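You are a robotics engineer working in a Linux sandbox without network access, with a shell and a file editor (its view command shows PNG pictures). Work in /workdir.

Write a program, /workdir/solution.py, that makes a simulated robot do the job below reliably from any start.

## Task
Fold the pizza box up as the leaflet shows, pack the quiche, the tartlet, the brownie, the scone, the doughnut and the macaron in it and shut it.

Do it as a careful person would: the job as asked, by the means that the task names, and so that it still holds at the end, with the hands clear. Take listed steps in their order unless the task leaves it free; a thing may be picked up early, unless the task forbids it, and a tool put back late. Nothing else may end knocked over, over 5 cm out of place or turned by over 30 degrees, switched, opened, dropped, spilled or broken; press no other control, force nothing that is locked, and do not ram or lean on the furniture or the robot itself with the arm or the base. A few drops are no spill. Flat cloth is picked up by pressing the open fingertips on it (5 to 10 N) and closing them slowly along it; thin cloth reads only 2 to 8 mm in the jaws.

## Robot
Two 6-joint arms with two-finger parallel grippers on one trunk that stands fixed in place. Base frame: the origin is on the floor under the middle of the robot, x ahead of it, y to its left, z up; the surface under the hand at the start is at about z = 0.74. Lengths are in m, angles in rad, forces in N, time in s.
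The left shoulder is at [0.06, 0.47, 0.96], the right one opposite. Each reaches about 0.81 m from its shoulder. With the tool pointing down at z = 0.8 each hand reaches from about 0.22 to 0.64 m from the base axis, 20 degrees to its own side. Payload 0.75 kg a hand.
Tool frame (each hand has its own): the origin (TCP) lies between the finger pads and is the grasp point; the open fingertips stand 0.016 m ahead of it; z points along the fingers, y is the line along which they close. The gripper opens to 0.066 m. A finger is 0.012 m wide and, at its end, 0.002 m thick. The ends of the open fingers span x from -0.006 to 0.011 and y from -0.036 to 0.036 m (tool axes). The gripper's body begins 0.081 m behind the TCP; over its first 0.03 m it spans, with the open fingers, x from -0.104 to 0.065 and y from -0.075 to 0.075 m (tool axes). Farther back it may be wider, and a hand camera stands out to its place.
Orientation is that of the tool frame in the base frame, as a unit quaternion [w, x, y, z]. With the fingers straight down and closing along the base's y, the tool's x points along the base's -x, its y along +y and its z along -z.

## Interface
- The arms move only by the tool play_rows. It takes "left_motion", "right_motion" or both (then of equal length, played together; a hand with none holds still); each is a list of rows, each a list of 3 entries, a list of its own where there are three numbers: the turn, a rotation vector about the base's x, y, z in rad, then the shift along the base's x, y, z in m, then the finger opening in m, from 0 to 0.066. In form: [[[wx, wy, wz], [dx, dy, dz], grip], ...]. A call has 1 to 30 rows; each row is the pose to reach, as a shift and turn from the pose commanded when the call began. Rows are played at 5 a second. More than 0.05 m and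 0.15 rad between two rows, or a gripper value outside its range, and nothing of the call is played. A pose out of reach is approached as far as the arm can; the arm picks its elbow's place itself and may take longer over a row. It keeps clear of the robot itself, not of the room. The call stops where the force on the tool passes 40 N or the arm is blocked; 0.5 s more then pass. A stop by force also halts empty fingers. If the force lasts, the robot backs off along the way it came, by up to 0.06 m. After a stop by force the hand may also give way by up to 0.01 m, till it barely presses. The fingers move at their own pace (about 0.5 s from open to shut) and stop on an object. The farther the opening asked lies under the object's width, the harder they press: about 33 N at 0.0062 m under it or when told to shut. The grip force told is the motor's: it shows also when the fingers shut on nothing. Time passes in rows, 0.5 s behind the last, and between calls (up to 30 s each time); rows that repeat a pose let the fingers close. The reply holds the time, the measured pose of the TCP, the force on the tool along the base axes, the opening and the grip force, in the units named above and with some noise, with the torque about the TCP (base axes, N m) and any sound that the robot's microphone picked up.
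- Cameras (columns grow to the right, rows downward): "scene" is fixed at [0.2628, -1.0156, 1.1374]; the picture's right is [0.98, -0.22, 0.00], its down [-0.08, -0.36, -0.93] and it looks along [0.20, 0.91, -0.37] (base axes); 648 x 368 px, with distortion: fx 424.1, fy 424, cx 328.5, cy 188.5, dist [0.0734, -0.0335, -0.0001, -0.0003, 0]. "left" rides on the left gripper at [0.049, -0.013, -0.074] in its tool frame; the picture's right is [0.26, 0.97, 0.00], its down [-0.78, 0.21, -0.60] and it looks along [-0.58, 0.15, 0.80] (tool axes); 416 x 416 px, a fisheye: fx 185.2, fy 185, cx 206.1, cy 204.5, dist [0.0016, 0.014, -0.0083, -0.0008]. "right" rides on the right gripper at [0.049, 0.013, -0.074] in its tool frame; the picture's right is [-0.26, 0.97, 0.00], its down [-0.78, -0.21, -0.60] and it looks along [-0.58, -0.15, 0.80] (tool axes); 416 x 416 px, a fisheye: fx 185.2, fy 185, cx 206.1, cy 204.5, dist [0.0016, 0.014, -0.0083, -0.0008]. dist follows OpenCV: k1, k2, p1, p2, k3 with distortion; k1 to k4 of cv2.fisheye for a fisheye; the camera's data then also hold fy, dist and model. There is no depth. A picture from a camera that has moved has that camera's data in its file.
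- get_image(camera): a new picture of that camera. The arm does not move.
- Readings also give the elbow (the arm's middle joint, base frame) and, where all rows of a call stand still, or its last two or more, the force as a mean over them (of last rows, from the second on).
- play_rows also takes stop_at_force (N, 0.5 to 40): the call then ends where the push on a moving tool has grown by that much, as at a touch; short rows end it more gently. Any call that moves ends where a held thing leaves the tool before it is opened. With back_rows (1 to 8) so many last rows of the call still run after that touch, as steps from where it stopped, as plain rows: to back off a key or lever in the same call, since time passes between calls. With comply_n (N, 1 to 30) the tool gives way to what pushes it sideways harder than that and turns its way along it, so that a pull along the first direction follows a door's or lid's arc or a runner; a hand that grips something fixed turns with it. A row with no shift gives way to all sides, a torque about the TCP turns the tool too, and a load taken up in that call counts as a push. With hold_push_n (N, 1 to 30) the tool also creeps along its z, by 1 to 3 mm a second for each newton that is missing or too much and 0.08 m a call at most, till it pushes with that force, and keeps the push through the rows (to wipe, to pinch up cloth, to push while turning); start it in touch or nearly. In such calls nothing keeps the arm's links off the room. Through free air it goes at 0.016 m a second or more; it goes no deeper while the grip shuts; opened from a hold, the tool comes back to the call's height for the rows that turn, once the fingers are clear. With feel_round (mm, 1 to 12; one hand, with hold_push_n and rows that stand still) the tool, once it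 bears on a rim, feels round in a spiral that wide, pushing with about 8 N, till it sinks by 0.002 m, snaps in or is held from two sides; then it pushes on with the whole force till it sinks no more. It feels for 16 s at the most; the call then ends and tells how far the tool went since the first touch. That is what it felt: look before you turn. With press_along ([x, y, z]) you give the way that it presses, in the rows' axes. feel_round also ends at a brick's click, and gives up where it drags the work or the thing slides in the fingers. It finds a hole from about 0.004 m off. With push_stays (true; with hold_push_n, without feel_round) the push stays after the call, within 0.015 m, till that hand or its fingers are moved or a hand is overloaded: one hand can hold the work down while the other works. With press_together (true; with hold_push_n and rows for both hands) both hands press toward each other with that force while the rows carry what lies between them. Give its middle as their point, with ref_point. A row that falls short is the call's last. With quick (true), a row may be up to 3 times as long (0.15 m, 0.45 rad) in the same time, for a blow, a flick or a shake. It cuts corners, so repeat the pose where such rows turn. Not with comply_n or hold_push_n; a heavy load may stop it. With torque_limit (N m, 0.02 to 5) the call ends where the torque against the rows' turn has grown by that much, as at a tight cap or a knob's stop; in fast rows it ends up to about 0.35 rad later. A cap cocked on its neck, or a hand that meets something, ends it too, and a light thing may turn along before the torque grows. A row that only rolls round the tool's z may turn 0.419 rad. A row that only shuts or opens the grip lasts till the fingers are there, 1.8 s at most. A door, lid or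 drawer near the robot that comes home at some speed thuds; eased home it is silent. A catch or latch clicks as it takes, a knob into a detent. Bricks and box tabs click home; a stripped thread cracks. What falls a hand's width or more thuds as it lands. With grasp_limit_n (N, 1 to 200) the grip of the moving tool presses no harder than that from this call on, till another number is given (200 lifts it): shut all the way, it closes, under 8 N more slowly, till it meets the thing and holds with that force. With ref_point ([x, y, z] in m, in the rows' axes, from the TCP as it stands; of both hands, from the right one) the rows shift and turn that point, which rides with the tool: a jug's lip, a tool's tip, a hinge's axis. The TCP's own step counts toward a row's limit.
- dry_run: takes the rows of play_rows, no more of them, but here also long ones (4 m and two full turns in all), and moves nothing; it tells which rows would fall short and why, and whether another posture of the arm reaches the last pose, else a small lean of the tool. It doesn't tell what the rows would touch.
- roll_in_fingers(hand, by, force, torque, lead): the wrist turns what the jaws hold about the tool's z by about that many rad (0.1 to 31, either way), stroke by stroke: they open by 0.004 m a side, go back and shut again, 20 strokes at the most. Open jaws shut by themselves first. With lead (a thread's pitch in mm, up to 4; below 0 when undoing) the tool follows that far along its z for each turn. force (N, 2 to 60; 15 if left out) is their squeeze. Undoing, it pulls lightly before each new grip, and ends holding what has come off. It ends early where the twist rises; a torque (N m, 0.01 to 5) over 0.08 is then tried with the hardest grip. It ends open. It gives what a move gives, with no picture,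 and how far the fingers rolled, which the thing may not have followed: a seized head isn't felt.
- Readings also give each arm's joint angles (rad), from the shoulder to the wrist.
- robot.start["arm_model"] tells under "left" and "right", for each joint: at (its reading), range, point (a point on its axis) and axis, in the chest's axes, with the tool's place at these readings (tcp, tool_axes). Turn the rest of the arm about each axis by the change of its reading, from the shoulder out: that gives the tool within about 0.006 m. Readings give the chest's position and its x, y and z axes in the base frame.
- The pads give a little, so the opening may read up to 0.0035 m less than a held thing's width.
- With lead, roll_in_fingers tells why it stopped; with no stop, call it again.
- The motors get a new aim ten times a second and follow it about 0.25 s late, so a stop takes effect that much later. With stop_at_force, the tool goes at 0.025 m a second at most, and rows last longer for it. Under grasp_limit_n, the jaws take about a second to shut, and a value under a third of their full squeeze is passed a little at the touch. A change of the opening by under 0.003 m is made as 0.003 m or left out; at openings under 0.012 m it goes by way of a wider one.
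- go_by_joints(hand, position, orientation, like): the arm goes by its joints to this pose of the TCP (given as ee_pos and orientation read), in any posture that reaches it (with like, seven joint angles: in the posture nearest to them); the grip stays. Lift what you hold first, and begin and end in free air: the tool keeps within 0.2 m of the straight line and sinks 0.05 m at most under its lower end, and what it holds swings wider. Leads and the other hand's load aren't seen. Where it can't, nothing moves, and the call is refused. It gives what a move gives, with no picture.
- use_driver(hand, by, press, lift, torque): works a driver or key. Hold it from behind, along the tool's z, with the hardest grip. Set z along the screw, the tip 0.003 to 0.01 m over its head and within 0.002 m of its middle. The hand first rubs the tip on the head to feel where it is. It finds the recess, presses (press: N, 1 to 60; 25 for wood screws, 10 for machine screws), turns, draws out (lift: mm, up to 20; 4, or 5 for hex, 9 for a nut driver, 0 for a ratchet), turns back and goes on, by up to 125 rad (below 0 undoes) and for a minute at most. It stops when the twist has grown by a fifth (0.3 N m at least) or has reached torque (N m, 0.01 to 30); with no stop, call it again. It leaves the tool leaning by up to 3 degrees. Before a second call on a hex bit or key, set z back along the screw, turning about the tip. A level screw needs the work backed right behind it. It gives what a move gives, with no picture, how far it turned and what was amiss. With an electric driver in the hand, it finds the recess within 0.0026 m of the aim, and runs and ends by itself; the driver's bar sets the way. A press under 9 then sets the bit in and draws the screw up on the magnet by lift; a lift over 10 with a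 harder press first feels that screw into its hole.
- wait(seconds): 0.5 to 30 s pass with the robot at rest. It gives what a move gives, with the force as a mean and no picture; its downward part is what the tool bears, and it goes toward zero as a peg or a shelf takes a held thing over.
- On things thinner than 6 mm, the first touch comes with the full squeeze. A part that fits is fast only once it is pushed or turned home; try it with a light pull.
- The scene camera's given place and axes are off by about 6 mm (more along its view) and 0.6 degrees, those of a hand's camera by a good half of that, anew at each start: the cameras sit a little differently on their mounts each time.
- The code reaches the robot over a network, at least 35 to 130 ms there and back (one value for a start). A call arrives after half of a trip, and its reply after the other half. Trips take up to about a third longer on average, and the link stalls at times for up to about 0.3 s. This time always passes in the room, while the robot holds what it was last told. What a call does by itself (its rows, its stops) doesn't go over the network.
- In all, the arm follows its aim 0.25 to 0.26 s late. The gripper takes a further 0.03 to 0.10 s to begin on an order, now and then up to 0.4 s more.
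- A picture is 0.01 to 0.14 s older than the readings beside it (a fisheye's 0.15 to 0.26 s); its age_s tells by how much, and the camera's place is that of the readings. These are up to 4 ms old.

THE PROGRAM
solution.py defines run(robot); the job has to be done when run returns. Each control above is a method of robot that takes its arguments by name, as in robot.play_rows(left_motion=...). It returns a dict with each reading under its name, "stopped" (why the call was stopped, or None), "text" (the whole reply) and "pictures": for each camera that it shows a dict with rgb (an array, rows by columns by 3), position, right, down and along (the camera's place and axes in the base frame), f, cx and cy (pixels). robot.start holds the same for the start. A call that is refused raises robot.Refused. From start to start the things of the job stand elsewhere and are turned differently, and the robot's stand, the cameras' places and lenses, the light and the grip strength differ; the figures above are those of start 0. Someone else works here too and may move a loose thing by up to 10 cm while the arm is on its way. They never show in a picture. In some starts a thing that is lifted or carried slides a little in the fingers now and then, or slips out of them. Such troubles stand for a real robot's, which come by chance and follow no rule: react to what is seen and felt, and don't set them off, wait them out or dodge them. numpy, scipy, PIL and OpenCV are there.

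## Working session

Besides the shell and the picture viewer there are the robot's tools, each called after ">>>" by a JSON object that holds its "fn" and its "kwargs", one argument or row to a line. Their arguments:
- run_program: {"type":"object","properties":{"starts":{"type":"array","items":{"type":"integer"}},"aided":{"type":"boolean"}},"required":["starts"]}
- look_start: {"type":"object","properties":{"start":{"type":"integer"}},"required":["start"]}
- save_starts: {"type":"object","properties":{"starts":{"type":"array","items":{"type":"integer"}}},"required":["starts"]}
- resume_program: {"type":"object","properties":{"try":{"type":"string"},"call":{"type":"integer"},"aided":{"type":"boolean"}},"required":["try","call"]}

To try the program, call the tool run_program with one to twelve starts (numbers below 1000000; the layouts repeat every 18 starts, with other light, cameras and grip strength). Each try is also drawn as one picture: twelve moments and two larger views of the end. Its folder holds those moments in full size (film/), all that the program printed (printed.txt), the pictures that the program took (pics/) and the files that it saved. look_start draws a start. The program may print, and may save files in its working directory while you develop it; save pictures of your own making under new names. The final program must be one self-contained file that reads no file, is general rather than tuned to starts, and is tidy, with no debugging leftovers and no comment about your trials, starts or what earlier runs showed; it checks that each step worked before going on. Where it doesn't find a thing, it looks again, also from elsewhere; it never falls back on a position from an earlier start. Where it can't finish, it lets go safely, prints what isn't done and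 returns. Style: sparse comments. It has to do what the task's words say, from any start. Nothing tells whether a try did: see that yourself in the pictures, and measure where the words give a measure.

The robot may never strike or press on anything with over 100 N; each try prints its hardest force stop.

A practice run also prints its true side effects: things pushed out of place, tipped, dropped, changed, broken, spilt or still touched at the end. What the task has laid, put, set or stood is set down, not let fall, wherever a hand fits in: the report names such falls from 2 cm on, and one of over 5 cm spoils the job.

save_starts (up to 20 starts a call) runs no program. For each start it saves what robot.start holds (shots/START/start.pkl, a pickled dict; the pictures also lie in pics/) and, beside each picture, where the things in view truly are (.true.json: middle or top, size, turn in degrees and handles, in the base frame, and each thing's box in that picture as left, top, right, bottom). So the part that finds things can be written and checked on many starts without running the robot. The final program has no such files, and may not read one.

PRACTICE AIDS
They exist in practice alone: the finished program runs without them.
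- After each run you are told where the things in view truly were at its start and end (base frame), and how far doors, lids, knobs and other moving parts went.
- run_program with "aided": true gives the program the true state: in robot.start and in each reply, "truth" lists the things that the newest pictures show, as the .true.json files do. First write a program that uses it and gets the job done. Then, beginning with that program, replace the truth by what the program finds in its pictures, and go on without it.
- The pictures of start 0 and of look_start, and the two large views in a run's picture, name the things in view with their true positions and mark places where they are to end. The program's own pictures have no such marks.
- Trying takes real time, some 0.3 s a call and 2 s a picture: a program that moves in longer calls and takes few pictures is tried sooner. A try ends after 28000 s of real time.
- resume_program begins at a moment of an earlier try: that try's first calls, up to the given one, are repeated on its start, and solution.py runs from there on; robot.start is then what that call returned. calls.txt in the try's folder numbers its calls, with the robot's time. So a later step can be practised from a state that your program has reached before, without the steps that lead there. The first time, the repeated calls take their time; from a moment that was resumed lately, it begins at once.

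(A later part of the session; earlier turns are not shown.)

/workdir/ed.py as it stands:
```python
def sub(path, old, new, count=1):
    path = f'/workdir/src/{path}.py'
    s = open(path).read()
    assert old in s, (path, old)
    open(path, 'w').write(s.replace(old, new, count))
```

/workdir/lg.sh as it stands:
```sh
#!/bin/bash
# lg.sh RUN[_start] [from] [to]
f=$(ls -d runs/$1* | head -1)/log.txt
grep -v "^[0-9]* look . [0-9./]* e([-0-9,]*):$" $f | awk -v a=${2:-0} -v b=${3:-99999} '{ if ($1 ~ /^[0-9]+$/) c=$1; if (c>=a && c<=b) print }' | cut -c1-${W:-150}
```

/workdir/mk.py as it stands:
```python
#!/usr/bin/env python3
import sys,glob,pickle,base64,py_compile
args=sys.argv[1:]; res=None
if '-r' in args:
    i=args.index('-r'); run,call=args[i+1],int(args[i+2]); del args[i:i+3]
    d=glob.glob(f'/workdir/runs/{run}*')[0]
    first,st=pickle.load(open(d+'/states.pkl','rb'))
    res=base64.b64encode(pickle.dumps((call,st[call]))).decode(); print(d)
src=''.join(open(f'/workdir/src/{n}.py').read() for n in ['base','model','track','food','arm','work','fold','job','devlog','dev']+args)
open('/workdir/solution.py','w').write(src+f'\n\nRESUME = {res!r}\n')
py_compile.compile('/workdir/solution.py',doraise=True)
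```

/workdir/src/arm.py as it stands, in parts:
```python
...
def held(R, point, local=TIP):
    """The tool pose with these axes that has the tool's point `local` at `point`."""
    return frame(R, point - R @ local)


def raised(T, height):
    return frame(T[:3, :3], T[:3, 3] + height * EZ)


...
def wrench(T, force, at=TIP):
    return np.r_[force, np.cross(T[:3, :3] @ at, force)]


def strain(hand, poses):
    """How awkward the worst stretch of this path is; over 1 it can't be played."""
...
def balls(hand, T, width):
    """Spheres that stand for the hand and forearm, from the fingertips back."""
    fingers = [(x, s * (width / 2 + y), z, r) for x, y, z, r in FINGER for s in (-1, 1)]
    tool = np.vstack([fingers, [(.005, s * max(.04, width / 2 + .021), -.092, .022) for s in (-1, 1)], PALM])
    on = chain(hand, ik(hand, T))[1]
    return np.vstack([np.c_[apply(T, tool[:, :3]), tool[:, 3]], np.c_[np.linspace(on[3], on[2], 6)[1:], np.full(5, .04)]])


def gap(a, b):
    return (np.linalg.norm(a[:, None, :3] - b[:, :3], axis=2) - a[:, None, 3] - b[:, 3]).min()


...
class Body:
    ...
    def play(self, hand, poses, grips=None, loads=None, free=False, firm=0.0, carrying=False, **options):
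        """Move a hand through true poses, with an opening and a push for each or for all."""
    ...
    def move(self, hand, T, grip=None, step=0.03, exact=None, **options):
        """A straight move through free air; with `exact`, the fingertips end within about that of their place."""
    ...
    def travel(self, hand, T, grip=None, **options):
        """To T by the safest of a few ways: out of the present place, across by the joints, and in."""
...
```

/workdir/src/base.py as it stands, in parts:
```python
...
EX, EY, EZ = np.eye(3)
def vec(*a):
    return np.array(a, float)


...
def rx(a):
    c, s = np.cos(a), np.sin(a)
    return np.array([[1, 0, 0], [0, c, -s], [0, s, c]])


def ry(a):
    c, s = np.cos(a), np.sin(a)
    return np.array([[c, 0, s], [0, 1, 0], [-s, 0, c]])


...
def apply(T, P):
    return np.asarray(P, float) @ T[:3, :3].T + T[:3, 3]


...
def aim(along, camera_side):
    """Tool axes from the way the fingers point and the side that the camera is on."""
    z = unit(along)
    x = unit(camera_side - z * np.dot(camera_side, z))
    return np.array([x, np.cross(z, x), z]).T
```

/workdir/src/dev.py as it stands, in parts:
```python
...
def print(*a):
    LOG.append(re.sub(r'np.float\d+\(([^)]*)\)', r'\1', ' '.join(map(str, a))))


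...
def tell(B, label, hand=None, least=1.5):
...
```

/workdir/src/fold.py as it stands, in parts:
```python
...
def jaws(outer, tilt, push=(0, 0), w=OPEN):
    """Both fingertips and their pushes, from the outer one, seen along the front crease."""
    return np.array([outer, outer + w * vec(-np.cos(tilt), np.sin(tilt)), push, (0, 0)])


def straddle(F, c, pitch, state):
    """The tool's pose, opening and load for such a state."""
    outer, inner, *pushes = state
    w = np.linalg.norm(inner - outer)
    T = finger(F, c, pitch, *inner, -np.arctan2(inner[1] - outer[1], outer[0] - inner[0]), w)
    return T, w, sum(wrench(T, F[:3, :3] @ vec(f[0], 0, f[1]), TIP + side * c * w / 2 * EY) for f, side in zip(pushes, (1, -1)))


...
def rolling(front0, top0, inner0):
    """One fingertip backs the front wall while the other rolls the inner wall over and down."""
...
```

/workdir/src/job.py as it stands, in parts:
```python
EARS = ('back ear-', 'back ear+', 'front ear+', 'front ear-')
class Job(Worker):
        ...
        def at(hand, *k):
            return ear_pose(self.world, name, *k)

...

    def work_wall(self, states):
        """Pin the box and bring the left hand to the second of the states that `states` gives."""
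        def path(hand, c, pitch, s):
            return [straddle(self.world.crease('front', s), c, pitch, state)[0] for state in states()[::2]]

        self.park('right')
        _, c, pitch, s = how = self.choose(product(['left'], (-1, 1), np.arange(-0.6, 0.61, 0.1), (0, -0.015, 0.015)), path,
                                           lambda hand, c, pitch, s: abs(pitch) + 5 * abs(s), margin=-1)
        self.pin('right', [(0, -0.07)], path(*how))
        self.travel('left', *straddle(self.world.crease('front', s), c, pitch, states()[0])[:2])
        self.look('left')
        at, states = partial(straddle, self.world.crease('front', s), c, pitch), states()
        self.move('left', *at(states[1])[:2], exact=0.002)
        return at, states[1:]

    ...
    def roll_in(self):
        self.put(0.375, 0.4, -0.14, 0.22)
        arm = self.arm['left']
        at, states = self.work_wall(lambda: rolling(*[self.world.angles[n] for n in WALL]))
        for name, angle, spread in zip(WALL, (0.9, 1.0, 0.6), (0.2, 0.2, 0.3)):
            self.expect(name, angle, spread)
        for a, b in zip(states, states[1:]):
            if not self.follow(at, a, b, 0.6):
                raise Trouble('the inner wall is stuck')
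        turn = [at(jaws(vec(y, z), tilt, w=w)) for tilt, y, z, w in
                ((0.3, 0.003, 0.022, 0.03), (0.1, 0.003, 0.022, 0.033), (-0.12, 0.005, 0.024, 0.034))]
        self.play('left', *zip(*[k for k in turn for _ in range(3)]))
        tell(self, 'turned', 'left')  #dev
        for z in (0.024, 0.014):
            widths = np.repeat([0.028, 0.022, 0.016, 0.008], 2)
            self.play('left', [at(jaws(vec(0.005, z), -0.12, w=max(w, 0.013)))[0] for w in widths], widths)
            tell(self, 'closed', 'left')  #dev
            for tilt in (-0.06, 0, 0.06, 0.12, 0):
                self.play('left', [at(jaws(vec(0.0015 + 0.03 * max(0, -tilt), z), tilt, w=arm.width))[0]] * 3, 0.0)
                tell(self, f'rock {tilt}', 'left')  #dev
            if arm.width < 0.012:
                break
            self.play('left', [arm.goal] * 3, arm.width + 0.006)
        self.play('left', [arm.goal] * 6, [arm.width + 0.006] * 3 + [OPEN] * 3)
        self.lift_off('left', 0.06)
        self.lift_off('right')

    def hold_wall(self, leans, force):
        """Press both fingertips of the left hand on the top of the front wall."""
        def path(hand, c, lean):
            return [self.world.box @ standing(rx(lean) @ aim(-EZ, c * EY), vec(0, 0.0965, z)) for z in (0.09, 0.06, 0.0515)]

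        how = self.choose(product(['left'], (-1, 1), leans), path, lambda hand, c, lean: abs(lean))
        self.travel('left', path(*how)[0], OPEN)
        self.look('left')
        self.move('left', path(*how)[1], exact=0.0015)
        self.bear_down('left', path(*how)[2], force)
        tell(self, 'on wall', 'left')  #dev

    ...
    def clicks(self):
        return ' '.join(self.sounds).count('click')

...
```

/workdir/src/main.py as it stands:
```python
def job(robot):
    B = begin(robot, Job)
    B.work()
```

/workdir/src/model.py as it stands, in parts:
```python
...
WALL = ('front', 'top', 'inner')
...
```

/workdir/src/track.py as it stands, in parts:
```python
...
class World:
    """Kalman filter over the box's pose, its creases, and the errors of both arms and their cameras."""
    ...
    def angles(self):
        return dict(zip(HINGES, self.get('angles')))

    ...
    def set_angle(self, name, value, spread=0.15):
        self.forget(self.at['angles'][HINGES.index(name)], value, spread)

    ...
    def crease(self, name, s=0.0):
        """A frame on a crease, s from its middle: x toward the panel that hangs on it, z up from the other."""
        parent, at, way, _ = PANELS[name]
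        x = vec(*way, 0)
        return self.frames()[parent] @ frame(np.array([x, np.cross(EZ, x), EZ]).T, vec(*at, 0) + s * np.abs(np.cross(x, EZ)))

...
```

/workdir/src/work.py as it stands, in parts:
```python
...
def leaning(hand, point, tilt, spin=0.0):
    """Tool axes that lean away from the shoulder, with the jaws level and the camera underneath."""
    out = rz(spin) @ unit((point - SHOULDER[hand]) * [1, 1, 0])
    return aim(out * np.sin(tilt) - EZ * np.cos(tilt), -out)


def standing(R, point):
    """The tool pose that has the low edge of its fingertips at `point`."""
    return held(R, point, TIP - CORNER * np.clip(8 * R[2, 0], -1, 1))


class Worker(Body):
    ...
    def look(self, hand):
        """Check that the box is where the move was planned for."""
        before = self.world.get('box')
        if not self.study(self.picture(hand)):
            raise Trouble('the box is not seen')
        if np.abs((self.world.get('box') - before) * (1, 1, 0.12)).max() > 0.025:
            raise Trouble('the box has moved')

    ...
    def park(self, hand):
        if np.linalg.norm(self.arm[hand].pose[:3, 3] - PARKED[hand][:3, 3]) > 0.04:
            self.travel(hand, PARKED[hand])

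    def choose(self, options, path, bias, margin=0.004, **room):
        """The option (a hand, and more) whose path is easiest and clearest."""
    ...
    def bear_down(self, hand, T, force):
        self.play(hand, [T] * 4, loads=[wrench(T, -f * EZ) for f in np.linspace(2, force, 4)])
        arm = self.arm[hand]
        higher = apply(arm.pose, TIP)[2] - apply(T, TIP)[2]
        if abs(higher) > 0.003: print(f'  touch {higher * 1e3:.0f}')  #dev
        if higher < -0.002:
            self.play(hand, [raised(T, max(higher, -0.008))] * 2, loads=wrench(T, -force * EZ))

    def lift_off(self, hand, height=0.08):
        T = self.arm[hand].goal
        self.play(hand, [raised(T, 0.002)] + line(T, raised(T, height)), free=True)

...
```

```bash
cd /workdir && cat src/track.py
```

```text
MOUNT = {h: frame(Rot.from_matrix([[-s * .2556, -.7758, -.5768], [.9667, -s * .205, -s * .1528],
                                   [0, -.5967, .8024]]).as_matrix(), (.0488, s * .0128, -.0732))
         for h, s in SIGN.items()}
OPEN, TIP = 0.066, vec(0.0034, 0, 0.016)
PLAY = vec(5, 2, 4, 5, 5, 7) * 1e-3
LOCAL = vec(4, 3, 5, 8, 8, 8) * 1e-3
CELL = 0.004
GROUND = np.stack(np.meshgrid(np.arange(0.1, 0.85, CELL), np.arange(-0.8, 0.6, CELL)), -1)
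UNMARKED = [NAMES.index(n) for n in WALL]


def sample(image, uv, order=1):
    uv = uv.astype(np.float32)
    flat = uv.reshape(len(uv), -1, 2)
    return cv2.remap(image, flat[..., 0], flat[..., 1], order).reshape(uv.shape[:-1] + image.shape[2:])


def peak(values, steps):
    j = values[:, 1:-1].argmax(1) + 1
    i = np.arange(len(j))
    a, b, c = values[i, j - 1], values[i, j], values[i, j + 1]
    shift = np.clip(0.5 * (a - c) / np.minimum(a - 2 * b + c, -1e-6), -1, 1)
    return steps[j] + shift * (steps[1] - steps[0]), np.where((b >= a) & (b >= c), b, 0)


def lay(view, C, image, grid, z):
    """An image laid on a level plane, and which of its cells are in sight."""
    points = np.c_[grid.reshape(-1, 2), np.full(grid[..., 0].size, z)]
    uv = view.project(C, points).reshape(grid.shape)
    ahead = (points - C[:3, 3]) @ C[:3, 2] > 0.3 * np.linalg.norm(points - C[:3, 3], axis=1)
    return sample(image, uv), view.clear(uv) & ahead.reshape(grid.shape[:2])


def brownness(view, C, z):
    chroma, seen = lay(view, C, view.chroma, GROUND, z)
    return (np.clip((chroma - 0.09) / 0.05, -1, 1) * seen).astype(np.float32)


def match(clues, turns, near, span):
    """The place and turn at which outlines fit maps of the table best."""
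    best, n = (-np.inf,), 125
    for turn in turns:
        score = np.where(np.abs(GROUND - near).max(2) > span, -np.inf, 0)
        for evidence, outline in clues:
            inside = np.zeros((2 * n + 1, 2 * n + 1), np.float32)
            for shape in outline(turn):
                cv2.fillConvexPoly(inside, np.round(shape / CELL + n).astype(np.int32), 1)
            kernel = 2 * inside - 0.7 * cv2.erode(inside, np.ones((9, 9))) - cv2.dilate(inside, np.ones((9, 9)))
            score = score + cv2.filter2D(evidence, -1, kernel, borderType=cv2.BORDER_CONSTANT)
        best = max(best, (score.max(), *GROUND.reshape(-1, 2)[score.argmax()], turn))
    return best[1:]


class View:
    """A picture, with the arm's readings that go with it."""

    def __init__(self, cam, hand, q=None, way=None, read=None):
        self.cam, self.hand, self.q, self.way, self.read = cam, hand, q, way, read
        rgb = cam['rgb'].astype(np.float32)
        self.rgb = rgb
        bright = rgb.mean(2)
        grey = (bright > 0.5 * np.percentile(bright, 90)) & (rgb.max(2) < 250)
        grey &= np.abs(np.log((rgb[..., 0] + 1) / (rgb[..., 2] + 1))) < 0.27
        grey &= np.abs(np.log((2 * rgb[..., 1] + 1) / (rgb[..., 0] + rgb[..., 2] + 1))) < 0.08
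        white = np.median(rgb[grey] / bright[grey, None], 0) if grey.sum() > 300 else np.ones(3)
        self.rgb = rgb = cv2.GaussianBlur(rgb / white.astype(np.float32), (0, 0), 0.7)
        self.brown = rgb[..., 0] - rgb[..., 2]
        self.bright = rgb.mean(2)
        self.chroma = self.brown / (rgb[..., 0] + rgb[..., 2] + 12)
        self.robot = np.zeros(self.bright.shape, np.uint8)

    def mask(self, C, spheres, mount=None, width=None):
        """Mark the pixels that the robot itself takes up."""
        h, w = self.robot.shape
        y, x = np.indices((h, w))
        sight = rays(self.cam, np.c_[x[2::4, 2::4].ravel(), y[2::4, 2::4].ravel()]) @ C[:3, :3].T
        to = spheres[:, :3] - C[:3, 3]
        hit = (sight @ to.T > np.sqrt(((to**2).sum(1) - (spheres[:, 3] + 0.008)**2).clip(1e-6))).any(1)
        self.robot = cv2.resize(hit.reshape(x[2::4, 2::4].shape).astype(np.uint8), (w, h), interpolation=cv2.INTER_NEAREST)
        if mount is not None:
            for s in (-1, 1):
                points = [(x0 + dx * t, s * (width / 2 + dy), .016 - t) for t in np.linspace(0, .06, 7)
                          for x0, dx in ((.0083, .2), (-.0015, -.35)) for dy in (-.09 * t * (dx < 0), .002 + .45 * t)]
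                cv2.fillConvexPoly(self.robot, cv2.convexHull(self.project(mount, np.array(points)).round().astype(np.int32)), 1)
            self.robot[(y > 0.62 * h) & (self.bright < 105) & (self.chroma < 0.075)] = 1
            self.robot = cv2.dilate(self.robot, np.ones((9, 9)))
            self.robot[np.hypot(x - self.cam['cx'], y - self.cam['cy']) > 195] = 1
        self.robot[[0, -1]] = self.robot[:, [0, -1]] = 1
        return self

    def clear(self, uv):
        h, w = self.robot.shape
        inside = (uv > 0).all(-1) & (uv[..., 0] < w - 1) & (uv[..., 1] < h - 1)
        return inside & (sample(self.robot, uv, 0) == 0)

    def project(self, C, points):
        return pixels(self.cam, (points - C[:3, 3]) @ C[:3, :3])

    def normals(self, C, points, along, out):
        """Pixels, the edges' outward normals in the picture, and pixels per metre of a shift."""
        uv = self.project(C, points)
        J = np.stack([(self.project(C, points + e * 1e-4) - uv) / 1e-4 for e in np.eye(3)], 2)
        t = np.einsum('nij,nj->ni', J, along)
        n = np.c_[-t[:, 1], t[:, 0]] / (np.linalg.norm(t, axis=1)[:, None] + 1e-9)
        grad = np.einsum('ni,nij->nj', n, J)
        flip = np.where((grad * out).sum(1) < 0, -1, 1)[:, None]
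        return uv, n * flip, grad * flip, t

    def profile(self, image, uv, n, t, steps):
        spread = t[:, None, None] * vec(-0.0016, 0, 0.0016)[:, None]
        return sample(image, uv[:, None, None] + steps[:, None, None] * n[:, None, None] + spread).mean(2)


class World:
    """Kalman filter over the box's pose, its creases, and the errors of both arms and their cameras."""

    def __init__(self):
        sizes = [('box', vec(.1, .1, .5)), ('angles', np.full(len(HINGES), 1e-3)), ('scene', vec(.008, .008, .008, .005, .005, .008))]
        for h in HANDS:
            sizes += [(h + 'offset', vec(.03, .012, .02, .05, .05, .05)), (h + 'local', LOCAL), (h + 'play', PLAY / 2),
                      (h + 'mount', vec(.004, .004, .004, .003, .003, .005))]
        ends = np.cumsum([len(s) for _, s in sizes])
        self.at = {name: np.arange(e - len(s), e) for (name, s), e in zip(sizes, ends)}
        self.x = np.zeros(ends[-1])
        self.P = np.diag(np.concatenate([s for _, s in sizes])**2)
        self.anchor = {h: np.zeros(6) for h in HANDS}
        for h in HANDS:
            self.x[self.at[h + 'play']] = PLAY

    def get(self, name):
        return self.x[self.at[name]]

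    @property
    def box(self):
        x, y, yaw = self.get('box')
        return frame(rz(yaw), (x, y, TABLE + CARD / 2))

    @property
    def angles(self):
        return dict(zip(HINGES, self.get('angles')))

    def frames(self, **changed):
        return panel_frames(self.box, {**self.angles, **changed})

    def forget(self, index, value, spread):
        self.x[index] = value
        self.P[index, :] = self.P[:, index] = 0
        self.P[index, index] = np.square(spread)

    def set_angle(self, name, value, spread=0.15):
        self.forget(self.at['angles'][HINGES.index(name)], value, spread)

    def loosen(self, shift=0.003, turn=0.015):
        i, j = self.at['box'], self.at['angles']
        self.P[i, i] += vec(shift, shift, turn)**2
        self.P[j, j] += (np.abs(self.x[j]) > 0.05) * 0.015**2

    def crease(self, name, s=0.0):
        """A frame on a crease, s from its middle: x toward the panel that hangs on it, z up from the other."""
        parent, at, way, _ = PANELS[name]
        x = vec(*way, 0)
        return self.frames()[parent] @ frame(np.array([x, np.cross(EZ, x), EZ]).T, vec(*at, 0) + s * np.abs(np.cross(x, EZ)))

    def shadows(self, eye, z, turn):
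        """The panels' outlines as they lie on the plane z when seen from `eye`, with the box turned so."""
        frames = panel_frames(frame(rz(turn), self.box[:3, 3]), self.angles)
        corners = [apply(frames[n], np.c_[PANELS[n][3], np.zeros(len(PANELS[n][3]))]) for n in NAMES]
        return [eye[:2] + (c - eye)[:, :2] * ((eye[2] - z) / (eye[2] - c[:, 2:]).clip(0.05)) for c in corners]

    def memory(self, hand, q):
        return np.exp(-np.linalg.norm((q - self.anchor[hand]) * [1, 1, 1, .5, .5, .3]) / 0.7)

    def error(self, hand, q, way):
        """True joint angles less those read."""
        return self.get(hand + 'offset') + self.get(hand + 'local') * self.memory(hand, q) - self.get(hand + 'play') * way

    def tool(self, hand, q, way, read):
        return fk(hand, q + self.error(hand, q, way)) @ inv(fk(hand, q)) @ read

    def arrive(self, hand, q):
        a, i = self.memory(hand, q), self.at[hand + 'local']
        self.x[i] *= a
        self.P[i, :] *= a
        self.P[:, i] *= a
        self.P[i, i] += (1 - a * a) * LOCAL**2 + 0.0007**2
        self.anchor[hand] = q

    def mount(self, hand):
        m = self.get(hand + 'mount')
        return MOUNT[hand] @ frame(rotv(m[:3]), m[3:])

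    def camera(self, view):
        if view.hand == 'scene':
            m = self.get('scene')
            return camera_frame(view.cam) @ frame(rotv(m[:3]), m[3:])
        return self.tool(view.hand, view.q, view.way, view.read) @ self.mount(view.hand)

    def arm_rows(self, H, hand, q, way, points, grad):
        """How a measurement grad . point changes with the joint errors, for points that ride on the hand."""
        _, on, axes = chain(hand, q + self.error(hand, q, way))
        lever = np.stack([(np.cross(a, points - p) * grad).sum(1) for p, a in zip(on, axes)], 1)
        H[:, self.at[hand + 'offset']] = H[:, self.at[hand + 'local']] = lever
        H[:, self.at[hand + 'play']] = -lever * way

    def camera_rows(self, view, C, points, grad):
        H = np.zeros((len(points), len(self.x)))
        if view.hand != 'scene':
            self.arm_rows(H, view.hand, view.q, view.way, points, -grad)
        i = self.at['scene' if view.hand == 'scene' else view.hand + 'mount']
        H[:, i] = -np.c_[np.cross(points - C[:3, 3], grad) @ C[:3, :3], grad @ C[:3, :3]]
        return H

    def update(self, measure, rounds):
        """Iterated robust update; measure(k) gives residuals, their rows and their spread."""
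        x0, info = self.x.copy(), np.linalg.inv(self.P)
        for k in range(rounds):
            r, H, sigma, scale = measure(k)
            step = np.zeros(len(x0))
            for _ in range(4):
                w = 1 / sigma**2 / (1 + ((r - H @ step) / scale)**2)
                A = info + H.T @ (H * w[:, None])
                step = np.linalg.solve(A, H.T @ (w * r) - info @ (self.x - x0))
            self.x = self.x + step
        self.P = np.linalg.inv(A)

    def marks(self, view, frames, faint=False):
        """The outlines and creases that this picture should show."""
        C = self.camera(view)
        eye = C[:3, 3]
        panel, kind, hinge = np.tile([MARK_PANEL, MARK_KIND, MARK_HINGE], 2)
        T = np.array([frames[n] for n in NAMES])[panel]
        side = np.repeat([1, -1], len(MARK_AT))
        face, out = T[:, :3, 2] * side[:, None], np.einsum('nij,nj->ni', T[:, :3, :3], np.tile(MARK_OUT, (2, 1)))
        points = np.einsum('nij,nj->ni', T[:, :3, :3], np.tile(MARK_AT, (2, 1))) + T[:, :3, 3] + face * CARD / 2
        far = np.linalg.norm(points - eye, axis=1)
        sight = (points - eye) / far[:, None]
        shows, rim = -(sight * face).sum(1), -(sight * out).sum(1)
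        lying = (points[:, 2] < TABLE + 2 * CARD) & (np.abs(face[:, 2]) > 0.99)
        bend = np.array([0] + [np.arccos(min(1, frames[h][:3, 2] @ frames[PANELS[h][0]][:3, 2])) for h in HINGES])[hinge]
        crease = (kind == FOLD) & (bend < 0.1) & (panel == hinge) & (side > 0) & ~np.isin(hinge, UNMARKED)
        ok = np.where(lying | crease, shows > 0.12, (shows > 0) != (rim > 0)) & (sight @ C[:3, 2] > 0.3)
        ok &= (kind != FOLD) | crease | (bend > 0.5) & ((side < 0) | lying)
        panel, kind, face, out, points, far, sight, rim, lying, crease = [
            a[ok] for a in (panel, kind, face, out, points, far, sight, rim, lying, crease)]
        uv, n, grad, t = view.normals(C, points, np.cross(face, out), out + face * ~(lying | crease)[:, None])
        ok = view.clear(uv) & (first_hit(frames, eye, sight, panel) > far - 0.005) & (np.linalg.norm(t, axis=1) > 60)
        free = np.isinf(first_hit(frames, eye, rays(view.cam, uv + 2.5 * n) @ C[:3, :3].T, panel))
        ok &= (kind == HOLE) | crease | free | (kind == CUT) & (faint | lying & (rim > 0.4))
        return C, [a[ok] for a in (panel, points, uv, n, grad, t, crease, free)]

    def edges(self, view, frames, reach):
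        C, (panel, points, uv, n, grad, t, crease, _) = self.marks(view, frames)
        if len(uv) < 3:
            return np.zeros(0), np.zeros((0, len(self.x))), np.zeros(0, bool), panel, crease
        H = self.camera_rows(view, C, points, grad)
        H[:, self.at['box']] = np.c_[grad[:, :2], np.cross(points - self.box[:3, 3], grad)[:, 2]]
        for k, name in enumerate(HINGES):
            _, at, way, _ = PANELS[name]
            axis = frames[name][:3, :3] @ np.cross(vec(*way, 0), EZ)
            H[:, self.at['angles'][k]] = MOVED_BY[panel, k] * (np.cross(axis, points - apply(frames[name], vec(*at, 0))) * grad).sum(1)
        radius = np.clip(2 + 2.5 * np.sqrt(((H @ self.P) * H).sum(1)), 2.5, reach)
        steps = np.arange(-np.ceil(radius.max()) - 4.5, np.ceil(radius.max()) + 4.6, 0.5)
        brown = view.profile(view.brown, uv, n, t, steps)
        bright = view.profile(view.bright, uv, n, t, steps)
        drop = (brown[:, 7:-9] - brown[:, 9:-7]) / (0.5 * brown[:, 4:-12].clip(0) + 25)
        dip = (0.5 * (bright[:, :-16] + bright[:, 16:]) + np.minimum(bright[:, :-16], bright[:, 16:])) / 1.5
        dip = (dip * 0.75 - bright[:, 8:-8]) / (bright[:, 8:-8] + 20) * 4
        steps = steps[8:-8]
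        strength = np.where(crease[:, None], dip, drop) * (1 - 0.4 * (steps / radius[:, None])**2)
        r, best = peak(np.where(np.abs(steps) <= radius[:, None] + 0.5, strength, 0), steps)
        found = (best > 0.09) & view.clear(uv + r[:, None] * n) & ~(crease & (radius > 6))
        self.debug = (uv, n, r, found)  #dev
        return r, H, found, panel, crease

    def see(self, view, reach=20, unsure=()):
        """Refine everything from a picture, leaving out the panels that hang on the creases `unsure`."""
        reaches = [reach]
        while reaches[-1] > 3:
            reaches.append(max(3, reaches[-1] * 0.6))
        reaches.append(3)
        steady = ~MOVED_BY[:, [HINGES.index(n) for n in unsure]].any(1)

        def measure(k):
            r, H, found, panel, crease = self.edges(view, self.frames(), reaches[k])
            found &= steady[panel]
            return r[found], H[found], np.where(crease[found], 1.8, 1.2), max(0.6, reaches[k] / 5)

        self.update(measure, len(reaches))

    def agreement(self, view):
        """The share of the expected edges that lie where they should."""
        r, _, found, _, crease = self.edges(view, self.frames(), 3)
        self.expected = (~crease).sum()  #dev
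        return (found & ~crease & (np.abs(r) < 1.5)).sum() / ((~crease).sum() + 8)

    def doubtful(self, view):
        """The creases of panels that are in view but not where they are thought to be."""
        r, _, found, panel, crease = self.edges(view, self.frames(), 3)
        shown, met = [np.bincount(panel[k & ~crease], minlength=len(NAMES)) for k in (True, found & (np.abs(r) < 1.5))]
        lost = [name for name, n, m in zip(NAMES, shown, met) if n >= 12 and m < 0.25 * n]
        return {c for name in lost for c in lineage(name) if self.angles[c] > 0.05}

    def search(self, view, guesses):
        """Try the creases `guesses` (name: angle, spread) at all likely angles; tells which of them the picture settles."""
        names = list(guesses)
        mean, spread = np.array(list(guesses.values())).T
        ways = list(np.eye(len(names)))
        ways += [ways[i] - ways[j] for j, n in enumerate(names) for i, m in enumerate(names) if PANELS[n][0] == m]
        scores = {}

        def rate(angles):
            key = tuple(np.round(angles, 3))
            if key not in scores:
                scores[key] = self.likeness(view, self.frames(**dict(zip(names, angles)))) - 0.5 * (((angles - mean) / spread)**2).sum()
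            return scores[key]

        best = mean
        for way in ways * min(2, len(names)):
            trials = [best + way * k * 0.06 for k in range(-30, 31)]
            best = max((a for a in trials if (a > -0.05).all() and (np.abs(a - mean) <= 3 * spread).all() and (a - mean < 0.35).all()), key=rate, default=best)
        for name, angle, s in zip(names, best, spread):
            self.set_angle(name, angle, min(s, 0.05))
        lead = [min(rate(best) - rate(best + k * way) for k in (-.48, -.36, -.24, .24, .36, .48)) for way in ways[:len(names)]]
        self.leads = dict(zip(names, lead))  #dev
        return [name for name, by in zip(names, lead) if by > 3]

    def fit(self, view, guesses, span=0.0):
        """Fit the box, which may seem `span` off its place, to a picture; tells how well, and which guesses it settles."""
        settled = []
        for name, (angle, _) in guesses.items():
            self.set_angle(name, angle, 0.01)
        if span:
            self.pull(view, self.locate([view], span))
        if guesses:
            spread = self.P.copy()
            self.see(view, unsure=guesses)
            self.P = spread
            settled = self.search(view, guesses)
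        self.see(view, 7 if guesses else 20)
        return self.agreement(view), settled

    def fit_wall(self, views):
        """Fit the front wall from every shape in which it can rest; tells how well."""
        x, P, fits = self.x, self.P, []
        for front, over in [*product((0, .35, .7, 1.05, 1.5), (0, .4, .8, 1.3, 1.9)), (1.5, 2.6), (1.57, 3.14)]:
            self.x, self.P, top = x.copy(), P.copy(), min(0.6 * over, 1.4)
            for name, angle in zip(WALL, (front, top, over - top)):
                self.set_angle(name, angle, 0.13)
            for view in views:
                self.see(view, 25)
            front, top, inner = [self.angles[n] for n in WALL]
            if min(front, top, inner) > -0.2 and (front > 1.3 or top + inner < 2.3):
                fits.append((sum(self.likeness(v, self.frames()) for v in views), self.x, self.P))
        _, self.x, self.P = max(fits, key=lambda k: k[0], default=(0, x, P))
        self.leads = {'wall': [(round(k[0]), *np.degrees(k[1][self.at['angles'][:3]]).round()) for k in sorted(fits, key=lambda k: -k[0])]}  #dev
        return min(self.agreement(v) for v in views)

    def pull(self, view, seems):
        """Share out between the box and the camera that the box seems to be at `seems`."""
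        local = vec((.1, .1, 0), (-.1, .1, 0), (.1, -.2, 0), (-.1, -.2, 0)).repeat(2, 0)
        grad, spread = np.tile(np.eye(3)[:2], (4, 1)), self.P.copy()
        seen = apply(inv(self.camera(view)) @ frame(rz(seems[2]), (*seems[:2], TABLE)), local)

        def measure(_):
            C, points = self.camera(view), apply(self.box, local)
            H = self.camera_rows(view, C, points, grad)
            H[:, self.at['box']] = np.c_[grad[:, :2], np.cross(points - self.box[:3, 3], grad)[:, 2]]
            return ((apply(C, seen) - points) * grad).sum(1), H, 0.006, 1.0

        self.update(measure, 2)
        self.P = spread

    def locate(self, views, span):
        """Find the box roughly from its brown outline, within `span` of where it was."""
        x, y, yaw = self.get('box')

        def outline(eye, turn):
            return [shape - (x, y) for shape in self.shadows(eye, TABLE, turn)]

        clues = [(brownness(v, self.camera(v), TABLE), partial(outline, self.camera(v)[:3, 3])) for v in views]
        turns = yaw + np.arange(-span, span + 1e-6, 0.01) * 4
        return match(clues, turns, (x, y), span)

    def likeness(self, view, frames, slack=1.5):
        """How well the picture bears out the edges that it would show with the panels so."""
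        _, (_, _, uv, n, _, t, crease, free) = self.marks(view, frames, True)
        if len(uv) < 3:
            return 0.0
        steps = np.arange(-slack - 1, slack + 1.1, 0.5)
        brown, bright = [view.profile(image, uv, n, t, steps) for image in (view.brown, view.bright)]
        drop = ((brown[:, :-4] - brown[:, 4:]) / (0.5 * brown[:, :-4].clip(0) + 25)).max(1)
        step = np.abs(np.log((bright[:, :-4] + 15) / (bright[:, 4:] + 15))).max(1)
        score = np.where(free, np.clip(drop / 0.3, 0, 1) - 0.5, 0.7 * (np.clip(step / 0.2, 0, 1) - 0.5))
        spacing, apart = np.linalg.norm(t, axis=1) * 0.005, uv - uv[:, None]
        across, by = [np.abs((apart * way[:, None]).sum(2)) for way in (n, n[:, ::-1] * (1, -1))]
        sharing = ((across < 3) & (by < np.maximum(spacing, 3)[:, None] / 2)).sum(1)
        return (score / sharing)[~crease].sum()

    def see_fingers(self, view, width):
        """Find where the camera sits on its hand from the outline of the fingertips."""
        points, along, out = [], [], []
        for s in (-1, 1):
            a, b = vec(.0083, s * width / 2, .016), vec(-.0015, s * width / 2, .016)
            points += [a + (b - a) * t for t in (.2, .35, .5, .65, .8)]
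            along, out = along + [EX] * 5, out + [EZ] * 5
            for t in np.linspace(.002, .026, 7):
                d, e = vec(.2046, s * .4148, -1), vec(-.35, s * .0945, -1)
                points += [a + d * t + vec(0, s * .0021, 0), b + e * t]
                along, out = along + [d, e], out + [EX, -EX]
        points, along, out = np.array(points), np.array(along), np.array(out)
        edge = np.tile([0] * 5 + [1, 2] * 7, 2) + np.repeat([0, 3], 19)
        i, image = self.at[view.hand + 'mount'], view.bright + 1.5 * view.brown.clip(0)
        level = np.log(image + 20)
        C = self.mount(view.hand)
        n = view.normals(C, points, along, out)[1]

        def rate(shifts):
            moved = apply(inv(C), points) - (shifts - self.x[i[3:]])[:, None]
            at = pixels(view.cam, moved.reshape(-1, 3)).reshape(len(shifts), -1, 2)
            contrast = (sample(level, at + 1.5 * n) - sample(level, at - 1.5 * n)).clip(-0.1, 0.35)
            edges = np.array([contrast[:, edge == k].mean(1) for k in range(6)])
            return (edges.min(0) + edges.mean(0)) / 2

        score, first = rate(self.x[None, i[3:]])[0], self.P[i[3], i[3]] > 0.002**2
        self.note = score.round(2)  #dev
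        if first or score < 0.26:
            grid = np.linspace(-0.009, 0.009, 31)
            shifts = np.stack(np.meshgrid(grid, grid, 1.6 * grid), -1).reshape(-1, 3)
            scores = rate(shifts)
            self.note = score.round(2), scores.max().round(2)  #dev
            if scores.max() > (0.25 if first else max(0.22, score + 0.1)):
                self.forget(i[3:], shifts[scores.argmax()], 0.0019)
            elif first or score < 0.15:
                return

        def measure(k):
            C = self.mount(view.hand)
            uv, n, grad, t = view.normals(C, points, along, out)
            H = np.zeros((len(points), len(self.x)))
            H[:, i] = -np.c_[np.cross(points - C[:3, 3], grad) @ C[:3, :3], grad @ C[:3, :3]]
            steps = np.arange(-3.5, 3.6, 0.5)
            v = view.profile(image, uv, n, t * 0.5, steps)
            r, best = peak(v[:, 2:] - v[:, :-2], steps[1:-1])
            return r[best > 10], H[best > 10], 1.0, 3.0 if k == 0 else 0.7

        self.update(measure, 4)
```

```bash
cd /workdir && ./lg.sh 059 300 400 | head -90
```

```text
300 step (w66): front=32 l(4,4,-2) w66 g0 F(1,1,-3)
301 step (w66): front=46 top=22 inner=19 l(5,3,1) w66 g1 F(-2,6,2)
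302 step (w66): front=61 l(5,2,2) w66 g0 F(1,6,2)
303 step (w66): front=73 l(3,1,1) w66 g0 F(0,6,2)
304 step (w66): fe-=93 front=91 l(-6,-0,-4) w66 g0 F(-2,8,3)
305 step (w66): fe-=102 top=27 inner=22 l(-6,-0,-3) w66 g0 F(-4,9,4)
306 step (w66): fe-=123 front=95 top=32 l(-5,-2,0) w66 g0 F(-3,8,6)
307 step (w66): top=47 l(-5,-4,1) w66 g0 F(-3,5,6)
308 step (w66): top=53 l(-5,-4,5) w66 g0 F(-5,6,10)
309 step (w66): s-=78 l(-7,-6,11) w66 g0 F(-8,7,14)
  wall (150, 53.0, 27.0, 21.0) (116, 52.0, 55.0, 36.0)
318 look l 0.78/169 e(4,8,-0) [front~53 lead -1] [top~27 lead -1] [inner~21 lead -1 !]: fe-=88 front=54 top=30 inner=10
318 == front wall:
  chose right side- -1 0.0 cost 0.00 strain 0.00
323 look r 0.79/88 e(2,8,0) [inner~20 !]:
327 put at [ 0.395 -0.141  0.   ]: s-=80 box(394,-149,742,-1,t0) r(-1,1,-1) w40 g0 F(0,-1,-1)
328 look r 0.81/97 e(1,6,1) [inner~20 !]:
  chose left 1 -0.1 -0.02 cost 0.85 strain 0.67
  chose right [ 0.   -0.07] 0.2 cost 0.10 strain 0.00
333 look r 0.70/63 e(1,9,1): s+=79
337 pinned: r(-0,-1,1) w0 g20 F(-2,-2,24)
340 look l 0.95/151 e(4,4,2) [top~25 !] [inner~17 !]:
342 step (w47): l(-0,-0,-2) w46 g0 F(-1,2,1)
343 step (w46): front=64 l(-0,1,-1) w46 g0 F(-1,2,1)
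344 step (w46): front=73 l(-0,-0,-1) w46 g0 F(-2,3,1)
345 step (w46): front=81 l(-0,1,-1) w46 g0 F(-2,3,0)
346 step (w45): fe+=92 fe-=92 front=88 top=34 l(-0,0,-1) w46 g0 F(-2,4,2)
347 step (w44): fe+=96 fe-=96 front=90 top=39 inner=13 l(-0,-1,-1) w43 g0 F(-1,2,3)
348 step (w42): fe+=98 fe-=97 top=42 inner=15 l(-1,0,1) w43 g1 F(-1,3,5)
349 step (w41): inner=20 l(2,-0,4) w40 g2 F(-1,3,6)
350 step (w39): inner=30 l(2,-0,5) w40 g0 F(-3,7,11)
351 step (w37): inner=47 l(1,-1,4) w37 g0 F(-4,8,11)
352 step (w35): top=44 inner=50 l(1,-3,7) w34 g0 F(-3,8,13)
353 step (w32): fe+=96 top=40 inner=64 l(1,-4,8) w32 g1 F(-4,8,14)
354 step (w29): fe+=93 fe-=93 top=48 inner=84 l(1,-3,-1) w29 g2 F(0,2,9)
355 step (w25): fe+=89 fe-=89 front=88 top=51 inner=93 l(1,-1,-1) w24 g2 F(0,2,7)
356 turned: top=47 inner=100 l(-18,11,10) w34 g4 F(1,-5,5)
357 closed: inner=114 box(393,-144,741,-1,t0) l(-21,1,12) w12 g18 F(1,-10,2)
358 rock -0.06: front=90 top=52 inner=123 l(-16,2,13) w9 g33 F(-8,7,15)
359 rock 0: box(399,-151,741,-3,t0) l(-9,-1,12) w8 g33 F(-8,10,17)
360 rock 0.06: l(-9,-2,12) w9 g33 F(-4,4,10)
361 rock 0.12: top=49 l(-9,-2,12) w9 g33 F(-4,4,10)
362 rock 0: top=55 l(-6,-3,12) w8 g33 F(-7,12,13)
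  wall (147, 56.0, 59.0, 42.0) (131, 55.0, 22.0, 17.0)
371 look l 0.59/218 e(7,8,1) [front~56 lead -1] [top~59 lead -1 !] [inner~42 lead -1 !]: s+=86 fe-=86 front=55 top=30 inner=71
371 == front wall:
  chose left 1 -0.2 -0.02 cost 1.09 strain 0.82
  chose right [ 0.   -0.07] 0.2 cost 0.10 strain 0.00
378 look r 0.76/74 e(4,9,1) [inner~41 !]:
381 pinned: r(-0,-1,1) w0 g6 F(-4,-3,19)
384 look l 0.91/166 e(5,5,2) [top~56 !] [inner~44 !]:
386 step (w39): l(2,1,0) w39 g0 F(-1,1,2)
387 step (w38): front=61 inner=74 l(2,1,-0) w39 g0 F(-0,3,2)
388 step (w37): fe-=88 front=75 inner=71 l(1,-2,2) w36 g1 F(-1,4,2)
389 step (w36): fe-=98 front=82 l(2,-2,3) w36 g1 F(-1,4,4)
390 step (w36): fe-=105 front=87 l(1,-2,5) w36 g1 F(-0,3,4)
391 step (w35): fe-=107 front=89 inner=73 l(1,-4,6) w34 g3 F(-0,1,8)
392 step (w32): fe-=89 top=40 inner=102 l(-2,3,-7) w32 g1 F(-1,2,3)
393 step (w29): l(-4,-1,-4) w29 g0 F(-2,3,2)
394 step (w25): inner=106 l(-5,-2,-1) w24 g1 F(-2,4,2)
395 turned: top=43 inner=115 l(-11,12,6) w34 g2 F(1,-2,2)
396 closed: top=52 inner=122 box(399,-145,742,-3,t0) l(-15,1,3) w11 g13 F(2,-9,-4)
397 rock -0.06: front=91 top=57 box(402,-148,741,-5,t0) l(-8,0,4) w8 g24 F(-5,4,7)
398 rock 0: l(-8,1,3) w8 g24 F(-2,0,4)
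399 rock 0.06: l(-7,1,3) w9 g26 F(-1,-1,4)
400 rock 0.12: l(-7,1,2) w10 g28 F(-1,-0,4)
```

```bash
cd /workdir && cat > /tmp/e1.py <<'EOF'
import sys; sys.path.insert(0,'/workdir')
from ed import sub
s=open('/workdir/src/job.py').read()
a=s.index("        turn = [at(jaws(vec(y, z), tilt, w=w))"); b=s.index("    def hold_wall(")
s=s[:a]+'''        for name, angle, spread in zip(WALL, (1.55, 1.0, 1.5), (0.04, 0.2, 0.2)):
            self.world.set_angle(name, angle, spread)
        unsure, self.unsure = self.unsure, {}
        try:
            self.lift_off('right', 0.07)
            self.press_top(16)
        finally:
            self.unsure = unsure
        top = self.arm['right'].goal
        for force in (16, 22, 28, 28):
            self.play('right', [raised(top, -0.002)] * 2, loads=wrench(top, -force * EZ))
            tell(self, f'down {force}', 'right')  #dev
            widths = np.r_[np.arange(arm.width - 0.004, 0.011, -0.004), [0.006] * 3]
            self.play('left', [at(jaws(vec(0.0015, 0.022), 0, w=max(w, 0.01)))[0] for w in widths], widths)
            tell(self, 'closed', 'left')  #dev
            self.play('left', [arm.goal] * 3, 0.016)
            tell(self, 'opened', 'left')  #dev
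            if self.clicks() >= 2:
                break
        self.play('left', [arm.goal] * 3, 0.04)
        self.lift_off('right', 0.04)
        self.park('right')
        self.lift_off('left', 0.06)

    def press_top(self, force):
        """Press the right hand's fingertips on the top of the front wall, beside the left hand."""
        def path(hand, u, tilt, spin):
            point = apply(self.world.box, (u, 0.096, 0.055))
            T = held(leaning(hand, point, tilt, spin), point)
            return [raised(T, 0.03), raised(T, 0.008), T]

        how = self.choose(product(['right'], (0.04, 0.06, 0.075), (0.3, 0.45, 0.6), np.arange(0, 1.6, 0.25)), path,
                          lambda hand, u, tilt, spin: tilt + 5 * u + 0.5 * abs(spin - 0.75), margin=0.012, width=0, skip=WALL)
        self.travel('right', path(*how)[0], 0.0)
        self.look('right')
        self.move('right', path(*how)[1], exact=0.0015)
        self.bear_down('right', path(*how)[2], force)
        tell(self, 'on top', 'right')  #dev

'''+s[b:]
open('/workdir/src/job.py','w').write(s)
sub('job','def work_wall(self, states):','def work_wall(self, states, spots=(0, -0.015, 0.015)):')
sub('job',"np.arange(-0.6, 0.61, 0.1), (0, -0.015, 0.015)), path,","np.arange(-0.6, 0.61, 0.1), spots), path,")
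sub('job',"self.work_wall(lambda: rolling(*[self.world.angles[n] for n in WALL]))","self.work_wall(lambda: rolling(*[self.world.angles[n] for n in WALL]), [-0.05])")
EOF
python3 /tmp/e1.py && ./mk.py main && cat > t20.py <<'EOF'
import sys; sys.path.insert(0,'/workdir')
import numpy as np
src=''.join(open(f'/workdir/src/{n}.py').read() for n in ['base','model','track','food','arm','work','fold','job'])
exec(src)
W=World(); W.x[W.at['box']]=(0.39,-0.14,0)
for n in ('side+','side-',*EARS): W.set_angle(n,1.5)
st=rolling(0.94,0.5,0.2)
for c,pitch in product((-1,1),(-.4,-.3,-.2,-.1,0,.1,.2,.3)):
    F=W.crease('front',-0.05)
    P=[straddle(F,c,pitch,s)[0] for s in st[::2]]+[straddle(F,c,pitch,st[-1])[0]]
    L=balls('left',P[-1],0.025)
    best=[]
    for u,tilt,spin in product((0.04,0.06,0.075),(.3,.45,.6),np.arange(0,1.6,.25)):
        p=apply(W.box,(u,.096,.055)); T=held(leaning('right',p,tilt,spin),p)
        if strain('right',[T])<0.9: best.append((round(gap(balls('right',T,0),L),3),u,tilt,spin))
    print(c,pitch,round(strain('left',P),2),P[-1][:3,0].round(1),P[-1][:3,2].round(2),max(best), max(k for k in best if k[2]<.5), max(k for k in best if k[2]<.4))
EOF
python3 t20.py | sed 's/np.float64//g'
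```

```text
-1 -0.4 8.66 [0.9 0.  0.4] [ 0.39 -0.11 -0.91] ((0.084), 0.075, 0.6, (1.25)) ((0.074), 0.075, 0.45, (1.25)) ((0.066), 0.075, 0.3, (1.25))
-1 -0.3 6.12 [1.  0.  0.3] [ 0.3  -0.11 -0.95] ((0.073), 0.075, 0.6, (1.25)) ((0.066), 0.075, 0.45, (1.25)) ((0.058), 0.075, 0.3, (1.25))
-1 -0.2 5.66 [1.  0.  0.2] [ 0.2  -0.12 -0.97] ((0.063), 0.075, 0.6, (1.25)) ((0.056), 0.075, 0.45, (1.25)) ((0.049), 0.075, 0.3, (1.25))
-1 -0.1 5.33 [1.  0.  0.1] [ 0.1  -0.12 -0.99] ((0.053), 0.075, 0.6, (1.25)) ((0.046), 0.075, 0.45, (1.25)) ((0.039), 0.075, 0.3, (1.25))
-1 0 5.09 [1. 0. 0.] [ 0.   -0.12 -0.99] ((0.048), 0.075, 0.6, (1.25)) ((0.04), 0.075, 0.45, (1.25)) ((0.033), 0.075, 0.3, (1.25))
-1 0.1 4.9 [ 1.  -0.  -0.1] [-0.1  -0.12 -0.99] ((0.043), 0.075, 0.6, (1.25)) ((0.035), 0.075, 0.45, (1.25)) ((0.027), 0.075, 0.3, (1.25))
-1 0.2 4.76 [ 1.  -0.  -0.2] [-0.2  -0.12 -0.97] ((0.03), 0.075, 0.6, (1.25)) ((0.021), 0.075, 0.45, (1.0)) ((0.015), 0.075, 0.3, (1.0))
-1 0.3 4.71 [ 1.  -0.  -0.3] [-0.3  -0.11 -0.95] ((0.009), 0.075, 0.6, (1.25)) ((0.005), 0.075, 0.45, (0.75)) ((0.003), 0.075, 0.3, (0.75))
1 -0.4 5.47 [-0.9 -0.  -0.4] [ 0.39 -0.11 -0.91] ((0.039), 0.075, 0.6, (1.25)) ((0.035), 0.075, 0.45, (0.75)) ((0.029), 0.075, 0.3, (1.0))
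1 -0.3 3.95 [-1.  -0.  -0.3] [ 0.3  -0.11 -0.95] ((0.026), 0.075, 0.6, (1.25)) ((0.023), 0.075, 0.45, (0.75)) ((0.016), 0.075, 0.3, (1.0))
1 -0.2 1.8 [-1.  -0.  -0.2] [ 0.2  -0.12 -0.97] ((0.015), 0.075, 0.6, (1.25)) ((0.012), 0.075, 0.45, (0.75)) ((0.007), 0.075, 0.3, (1.0))
1 -0.1 0.93 [-1.  -0.  -0.1] [ 0.1  -0.12 -0.99] ((0.008), 0.075, 0.6, (1.25)) ((0.005), 0.075, 0.45, (0.75)) ((0.001), 0.075, 0.3, (1.0))
1 0 0.64 [-1.  0.  0.] [ 0.   -0.12 -0.99] ((0.008), 0.075, 0.6, (1.25)) ((0.005), 0.075, 0.45, (0.75)) ((0.001), 0.075, 0.3, (1.0))
1 0.1 0.78 [-1.   0.   0.1] [-0.1  -0.12 -0.99] ((0.011), 0.075, 0.6, (1.25)) ((0.006), 0.075, 0.45, (1.0)) ((0.0), 0.075, 0.3, (1.25))
1 0.2 0.98 [-1.   0.   0.2] [-0.2  -0.12 -0.97] ((0.007), 0.075, 0.6, (1.25)) ((-0.002), 0.075, 0.45, (1.25)) ((-0.012), 0.075, 0.3, (1.25))
1 0.3 1.32 [-1.   0.   0.3] [-0.3  -0.11 -0.95] ((-0.003), 0.075, 0.6, (1.25)) ((-0.012), 0.075, 0.45, (1.25)) ((-0.021), 0.075, 0.3, (1.25))
```

```bash
cd /workdir && cat > t20.py <<'EOF'
import sys; sys.path.insert(0,'/workdir')
import numpy as np
src=''.join(open(f'/workdir/src/{n}.py').read() for n in ['base','model','track','food','arm','work','fold','job'])
exec(src)
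W=World(); W.x[W.at['box']]=(0.385,-0.14,0)
for n in ('side+','side-',*EARS): W.set_angle(n,1.5)
st=rolling(0.94,0.5,0.2)
for s,pitch in product((-.065,-.05,0,.03,.05),(-.4,-.3,-.2,-.1,0,.1)):
    F=W.crease('front',s); c=1
    P=[straddle(F,c,pitch,k)[0] for k in st[::2]]+[straddle(F,c,pitch,st[-1])[0]]
    if strain('left',P)>1: continue
    L=balls('left',P[-1],0.025)
    best=[]
    for u,lean,pit in product((-.08,-.06,0.06,0.08),(.2,.4,.6,.8),(-.4,-.2,0,.2,.4)):
        p=apply(W.box,(u,.096,.055)); T=held(rx(lean)@ry(pit)@aim(-EZ,-EY),p)
        if strain('right',[T])<0.9: best.append((round(gap(balls('right',T,0),L),3),u,lean,pit,round(strain('right',[T]),2)))
    print(s,pitch,round(strain('left',P),2),max(best), max(k for k in best if k[2]<.7), max(k for k in best if k[2]<.5))
print((rx(.5)@ry(.3)@aim(-EZ,-EY))[:,2])
EOF
python3 t20.py | sed 's/np.float64//g'
```

```text
-0.065 0 0.64 ((0.055), 0.08, 0.8, 0.4, (0.79)) ((0.036), 0.08, 0.6, 0.2, (0.27)) ((0.019), 0.08, 0.4, 0.2, (0.62))
-0.065 0.1 0.61 ((0.045), 0.08, 0.8, 0.4, (0.79)) ((0.027), 0.08, 0.6, 0.2, (0.27)) ((0.014), 0.08, 0.4, 0.2, (0.62))
-0.05 -0.1 0.97 ((0.055), 0.08, 0.8, 0.4, (0.79)) ((0.031), 0.06, 0.6, 0.4, (0.62)) ((0.016), 0.08, 0.4, 0.2, (0.62))
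-0.05 0 0.6 ((0.046), 0.08, 0.8, 0.4, (0.79)) ((0.027), 0.08, 0.6, 0.2, (0.27)) ((0.011), 0.08, 0.4, 0.2, (0.62))
-0.05 0.1 0.74 ((0.036), 0.08, 0.8, 0.4, (0.79)) ((0.018), 0.08, 0.6, 0.2, (0.27)) ((0.008), 0.08, 0.4, 0.2, (0.62))
0 -0.1 0.89 ((0.015), -0.08, 0.8, -0.2, (0.42)) ((0.012), -0.08, 0.6, -0.4, (0.78)) ((0.005), -0.08, 0.4, -0.4, (0.39))
0.03 -0.2 0.97 ((0.028), -0.08, 0.6, -0.4, (0.78)) ((0.028), -0.08, 0.6, -0.4, (0.78)) ((0.023), -0.08, 0.4, -0.4, (0.39))
[-0.29552021  0.45801271 -0.83838664]
```

```bash
cd /workdir && cat > /tmp/e1.py <<'EOF'
import sys; sys.path.insert(0,'/workdir')
from ed import sub
s=open('/workdir/src/job.py').read()
a=s.index("        def path(hand, u, tilt, spin):"); b=s.index("        self.travel('right', path(*how)[0], 0.0)")
s=s[:a]+'''        def path(hand, u, lean, pitch):
            T = self.world.box @ standing(rx(lean) @ ry(pitch) @ aim(-EZ, -EY), vec(u, 0.0965, 0.055))
            return [raised(T, 0.03), raised(T, 0.008), T]

        how = self.choose(product(['right'], (0.06, 0.075), (0.4, 0.5, 0.6, 0.7), (0, 0.1, 0.2, 0.3)), path,
                          lambda hand, u, lean, pitch: lean + pitch, margin=0.018, width=0, skip=[*WALL, 'side+', 'front ear+'])
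'''+s[b:]
open('/workdir/src/job.py','w').write(s)
sub('job',"for n in WALL]), [-0.05])","for n in WALL]), [-0.06])")
EOF
python3 /tmp/e1.py && ./mk.py main -r 059 318
```

```text
/workdir/runs/059_start3
```

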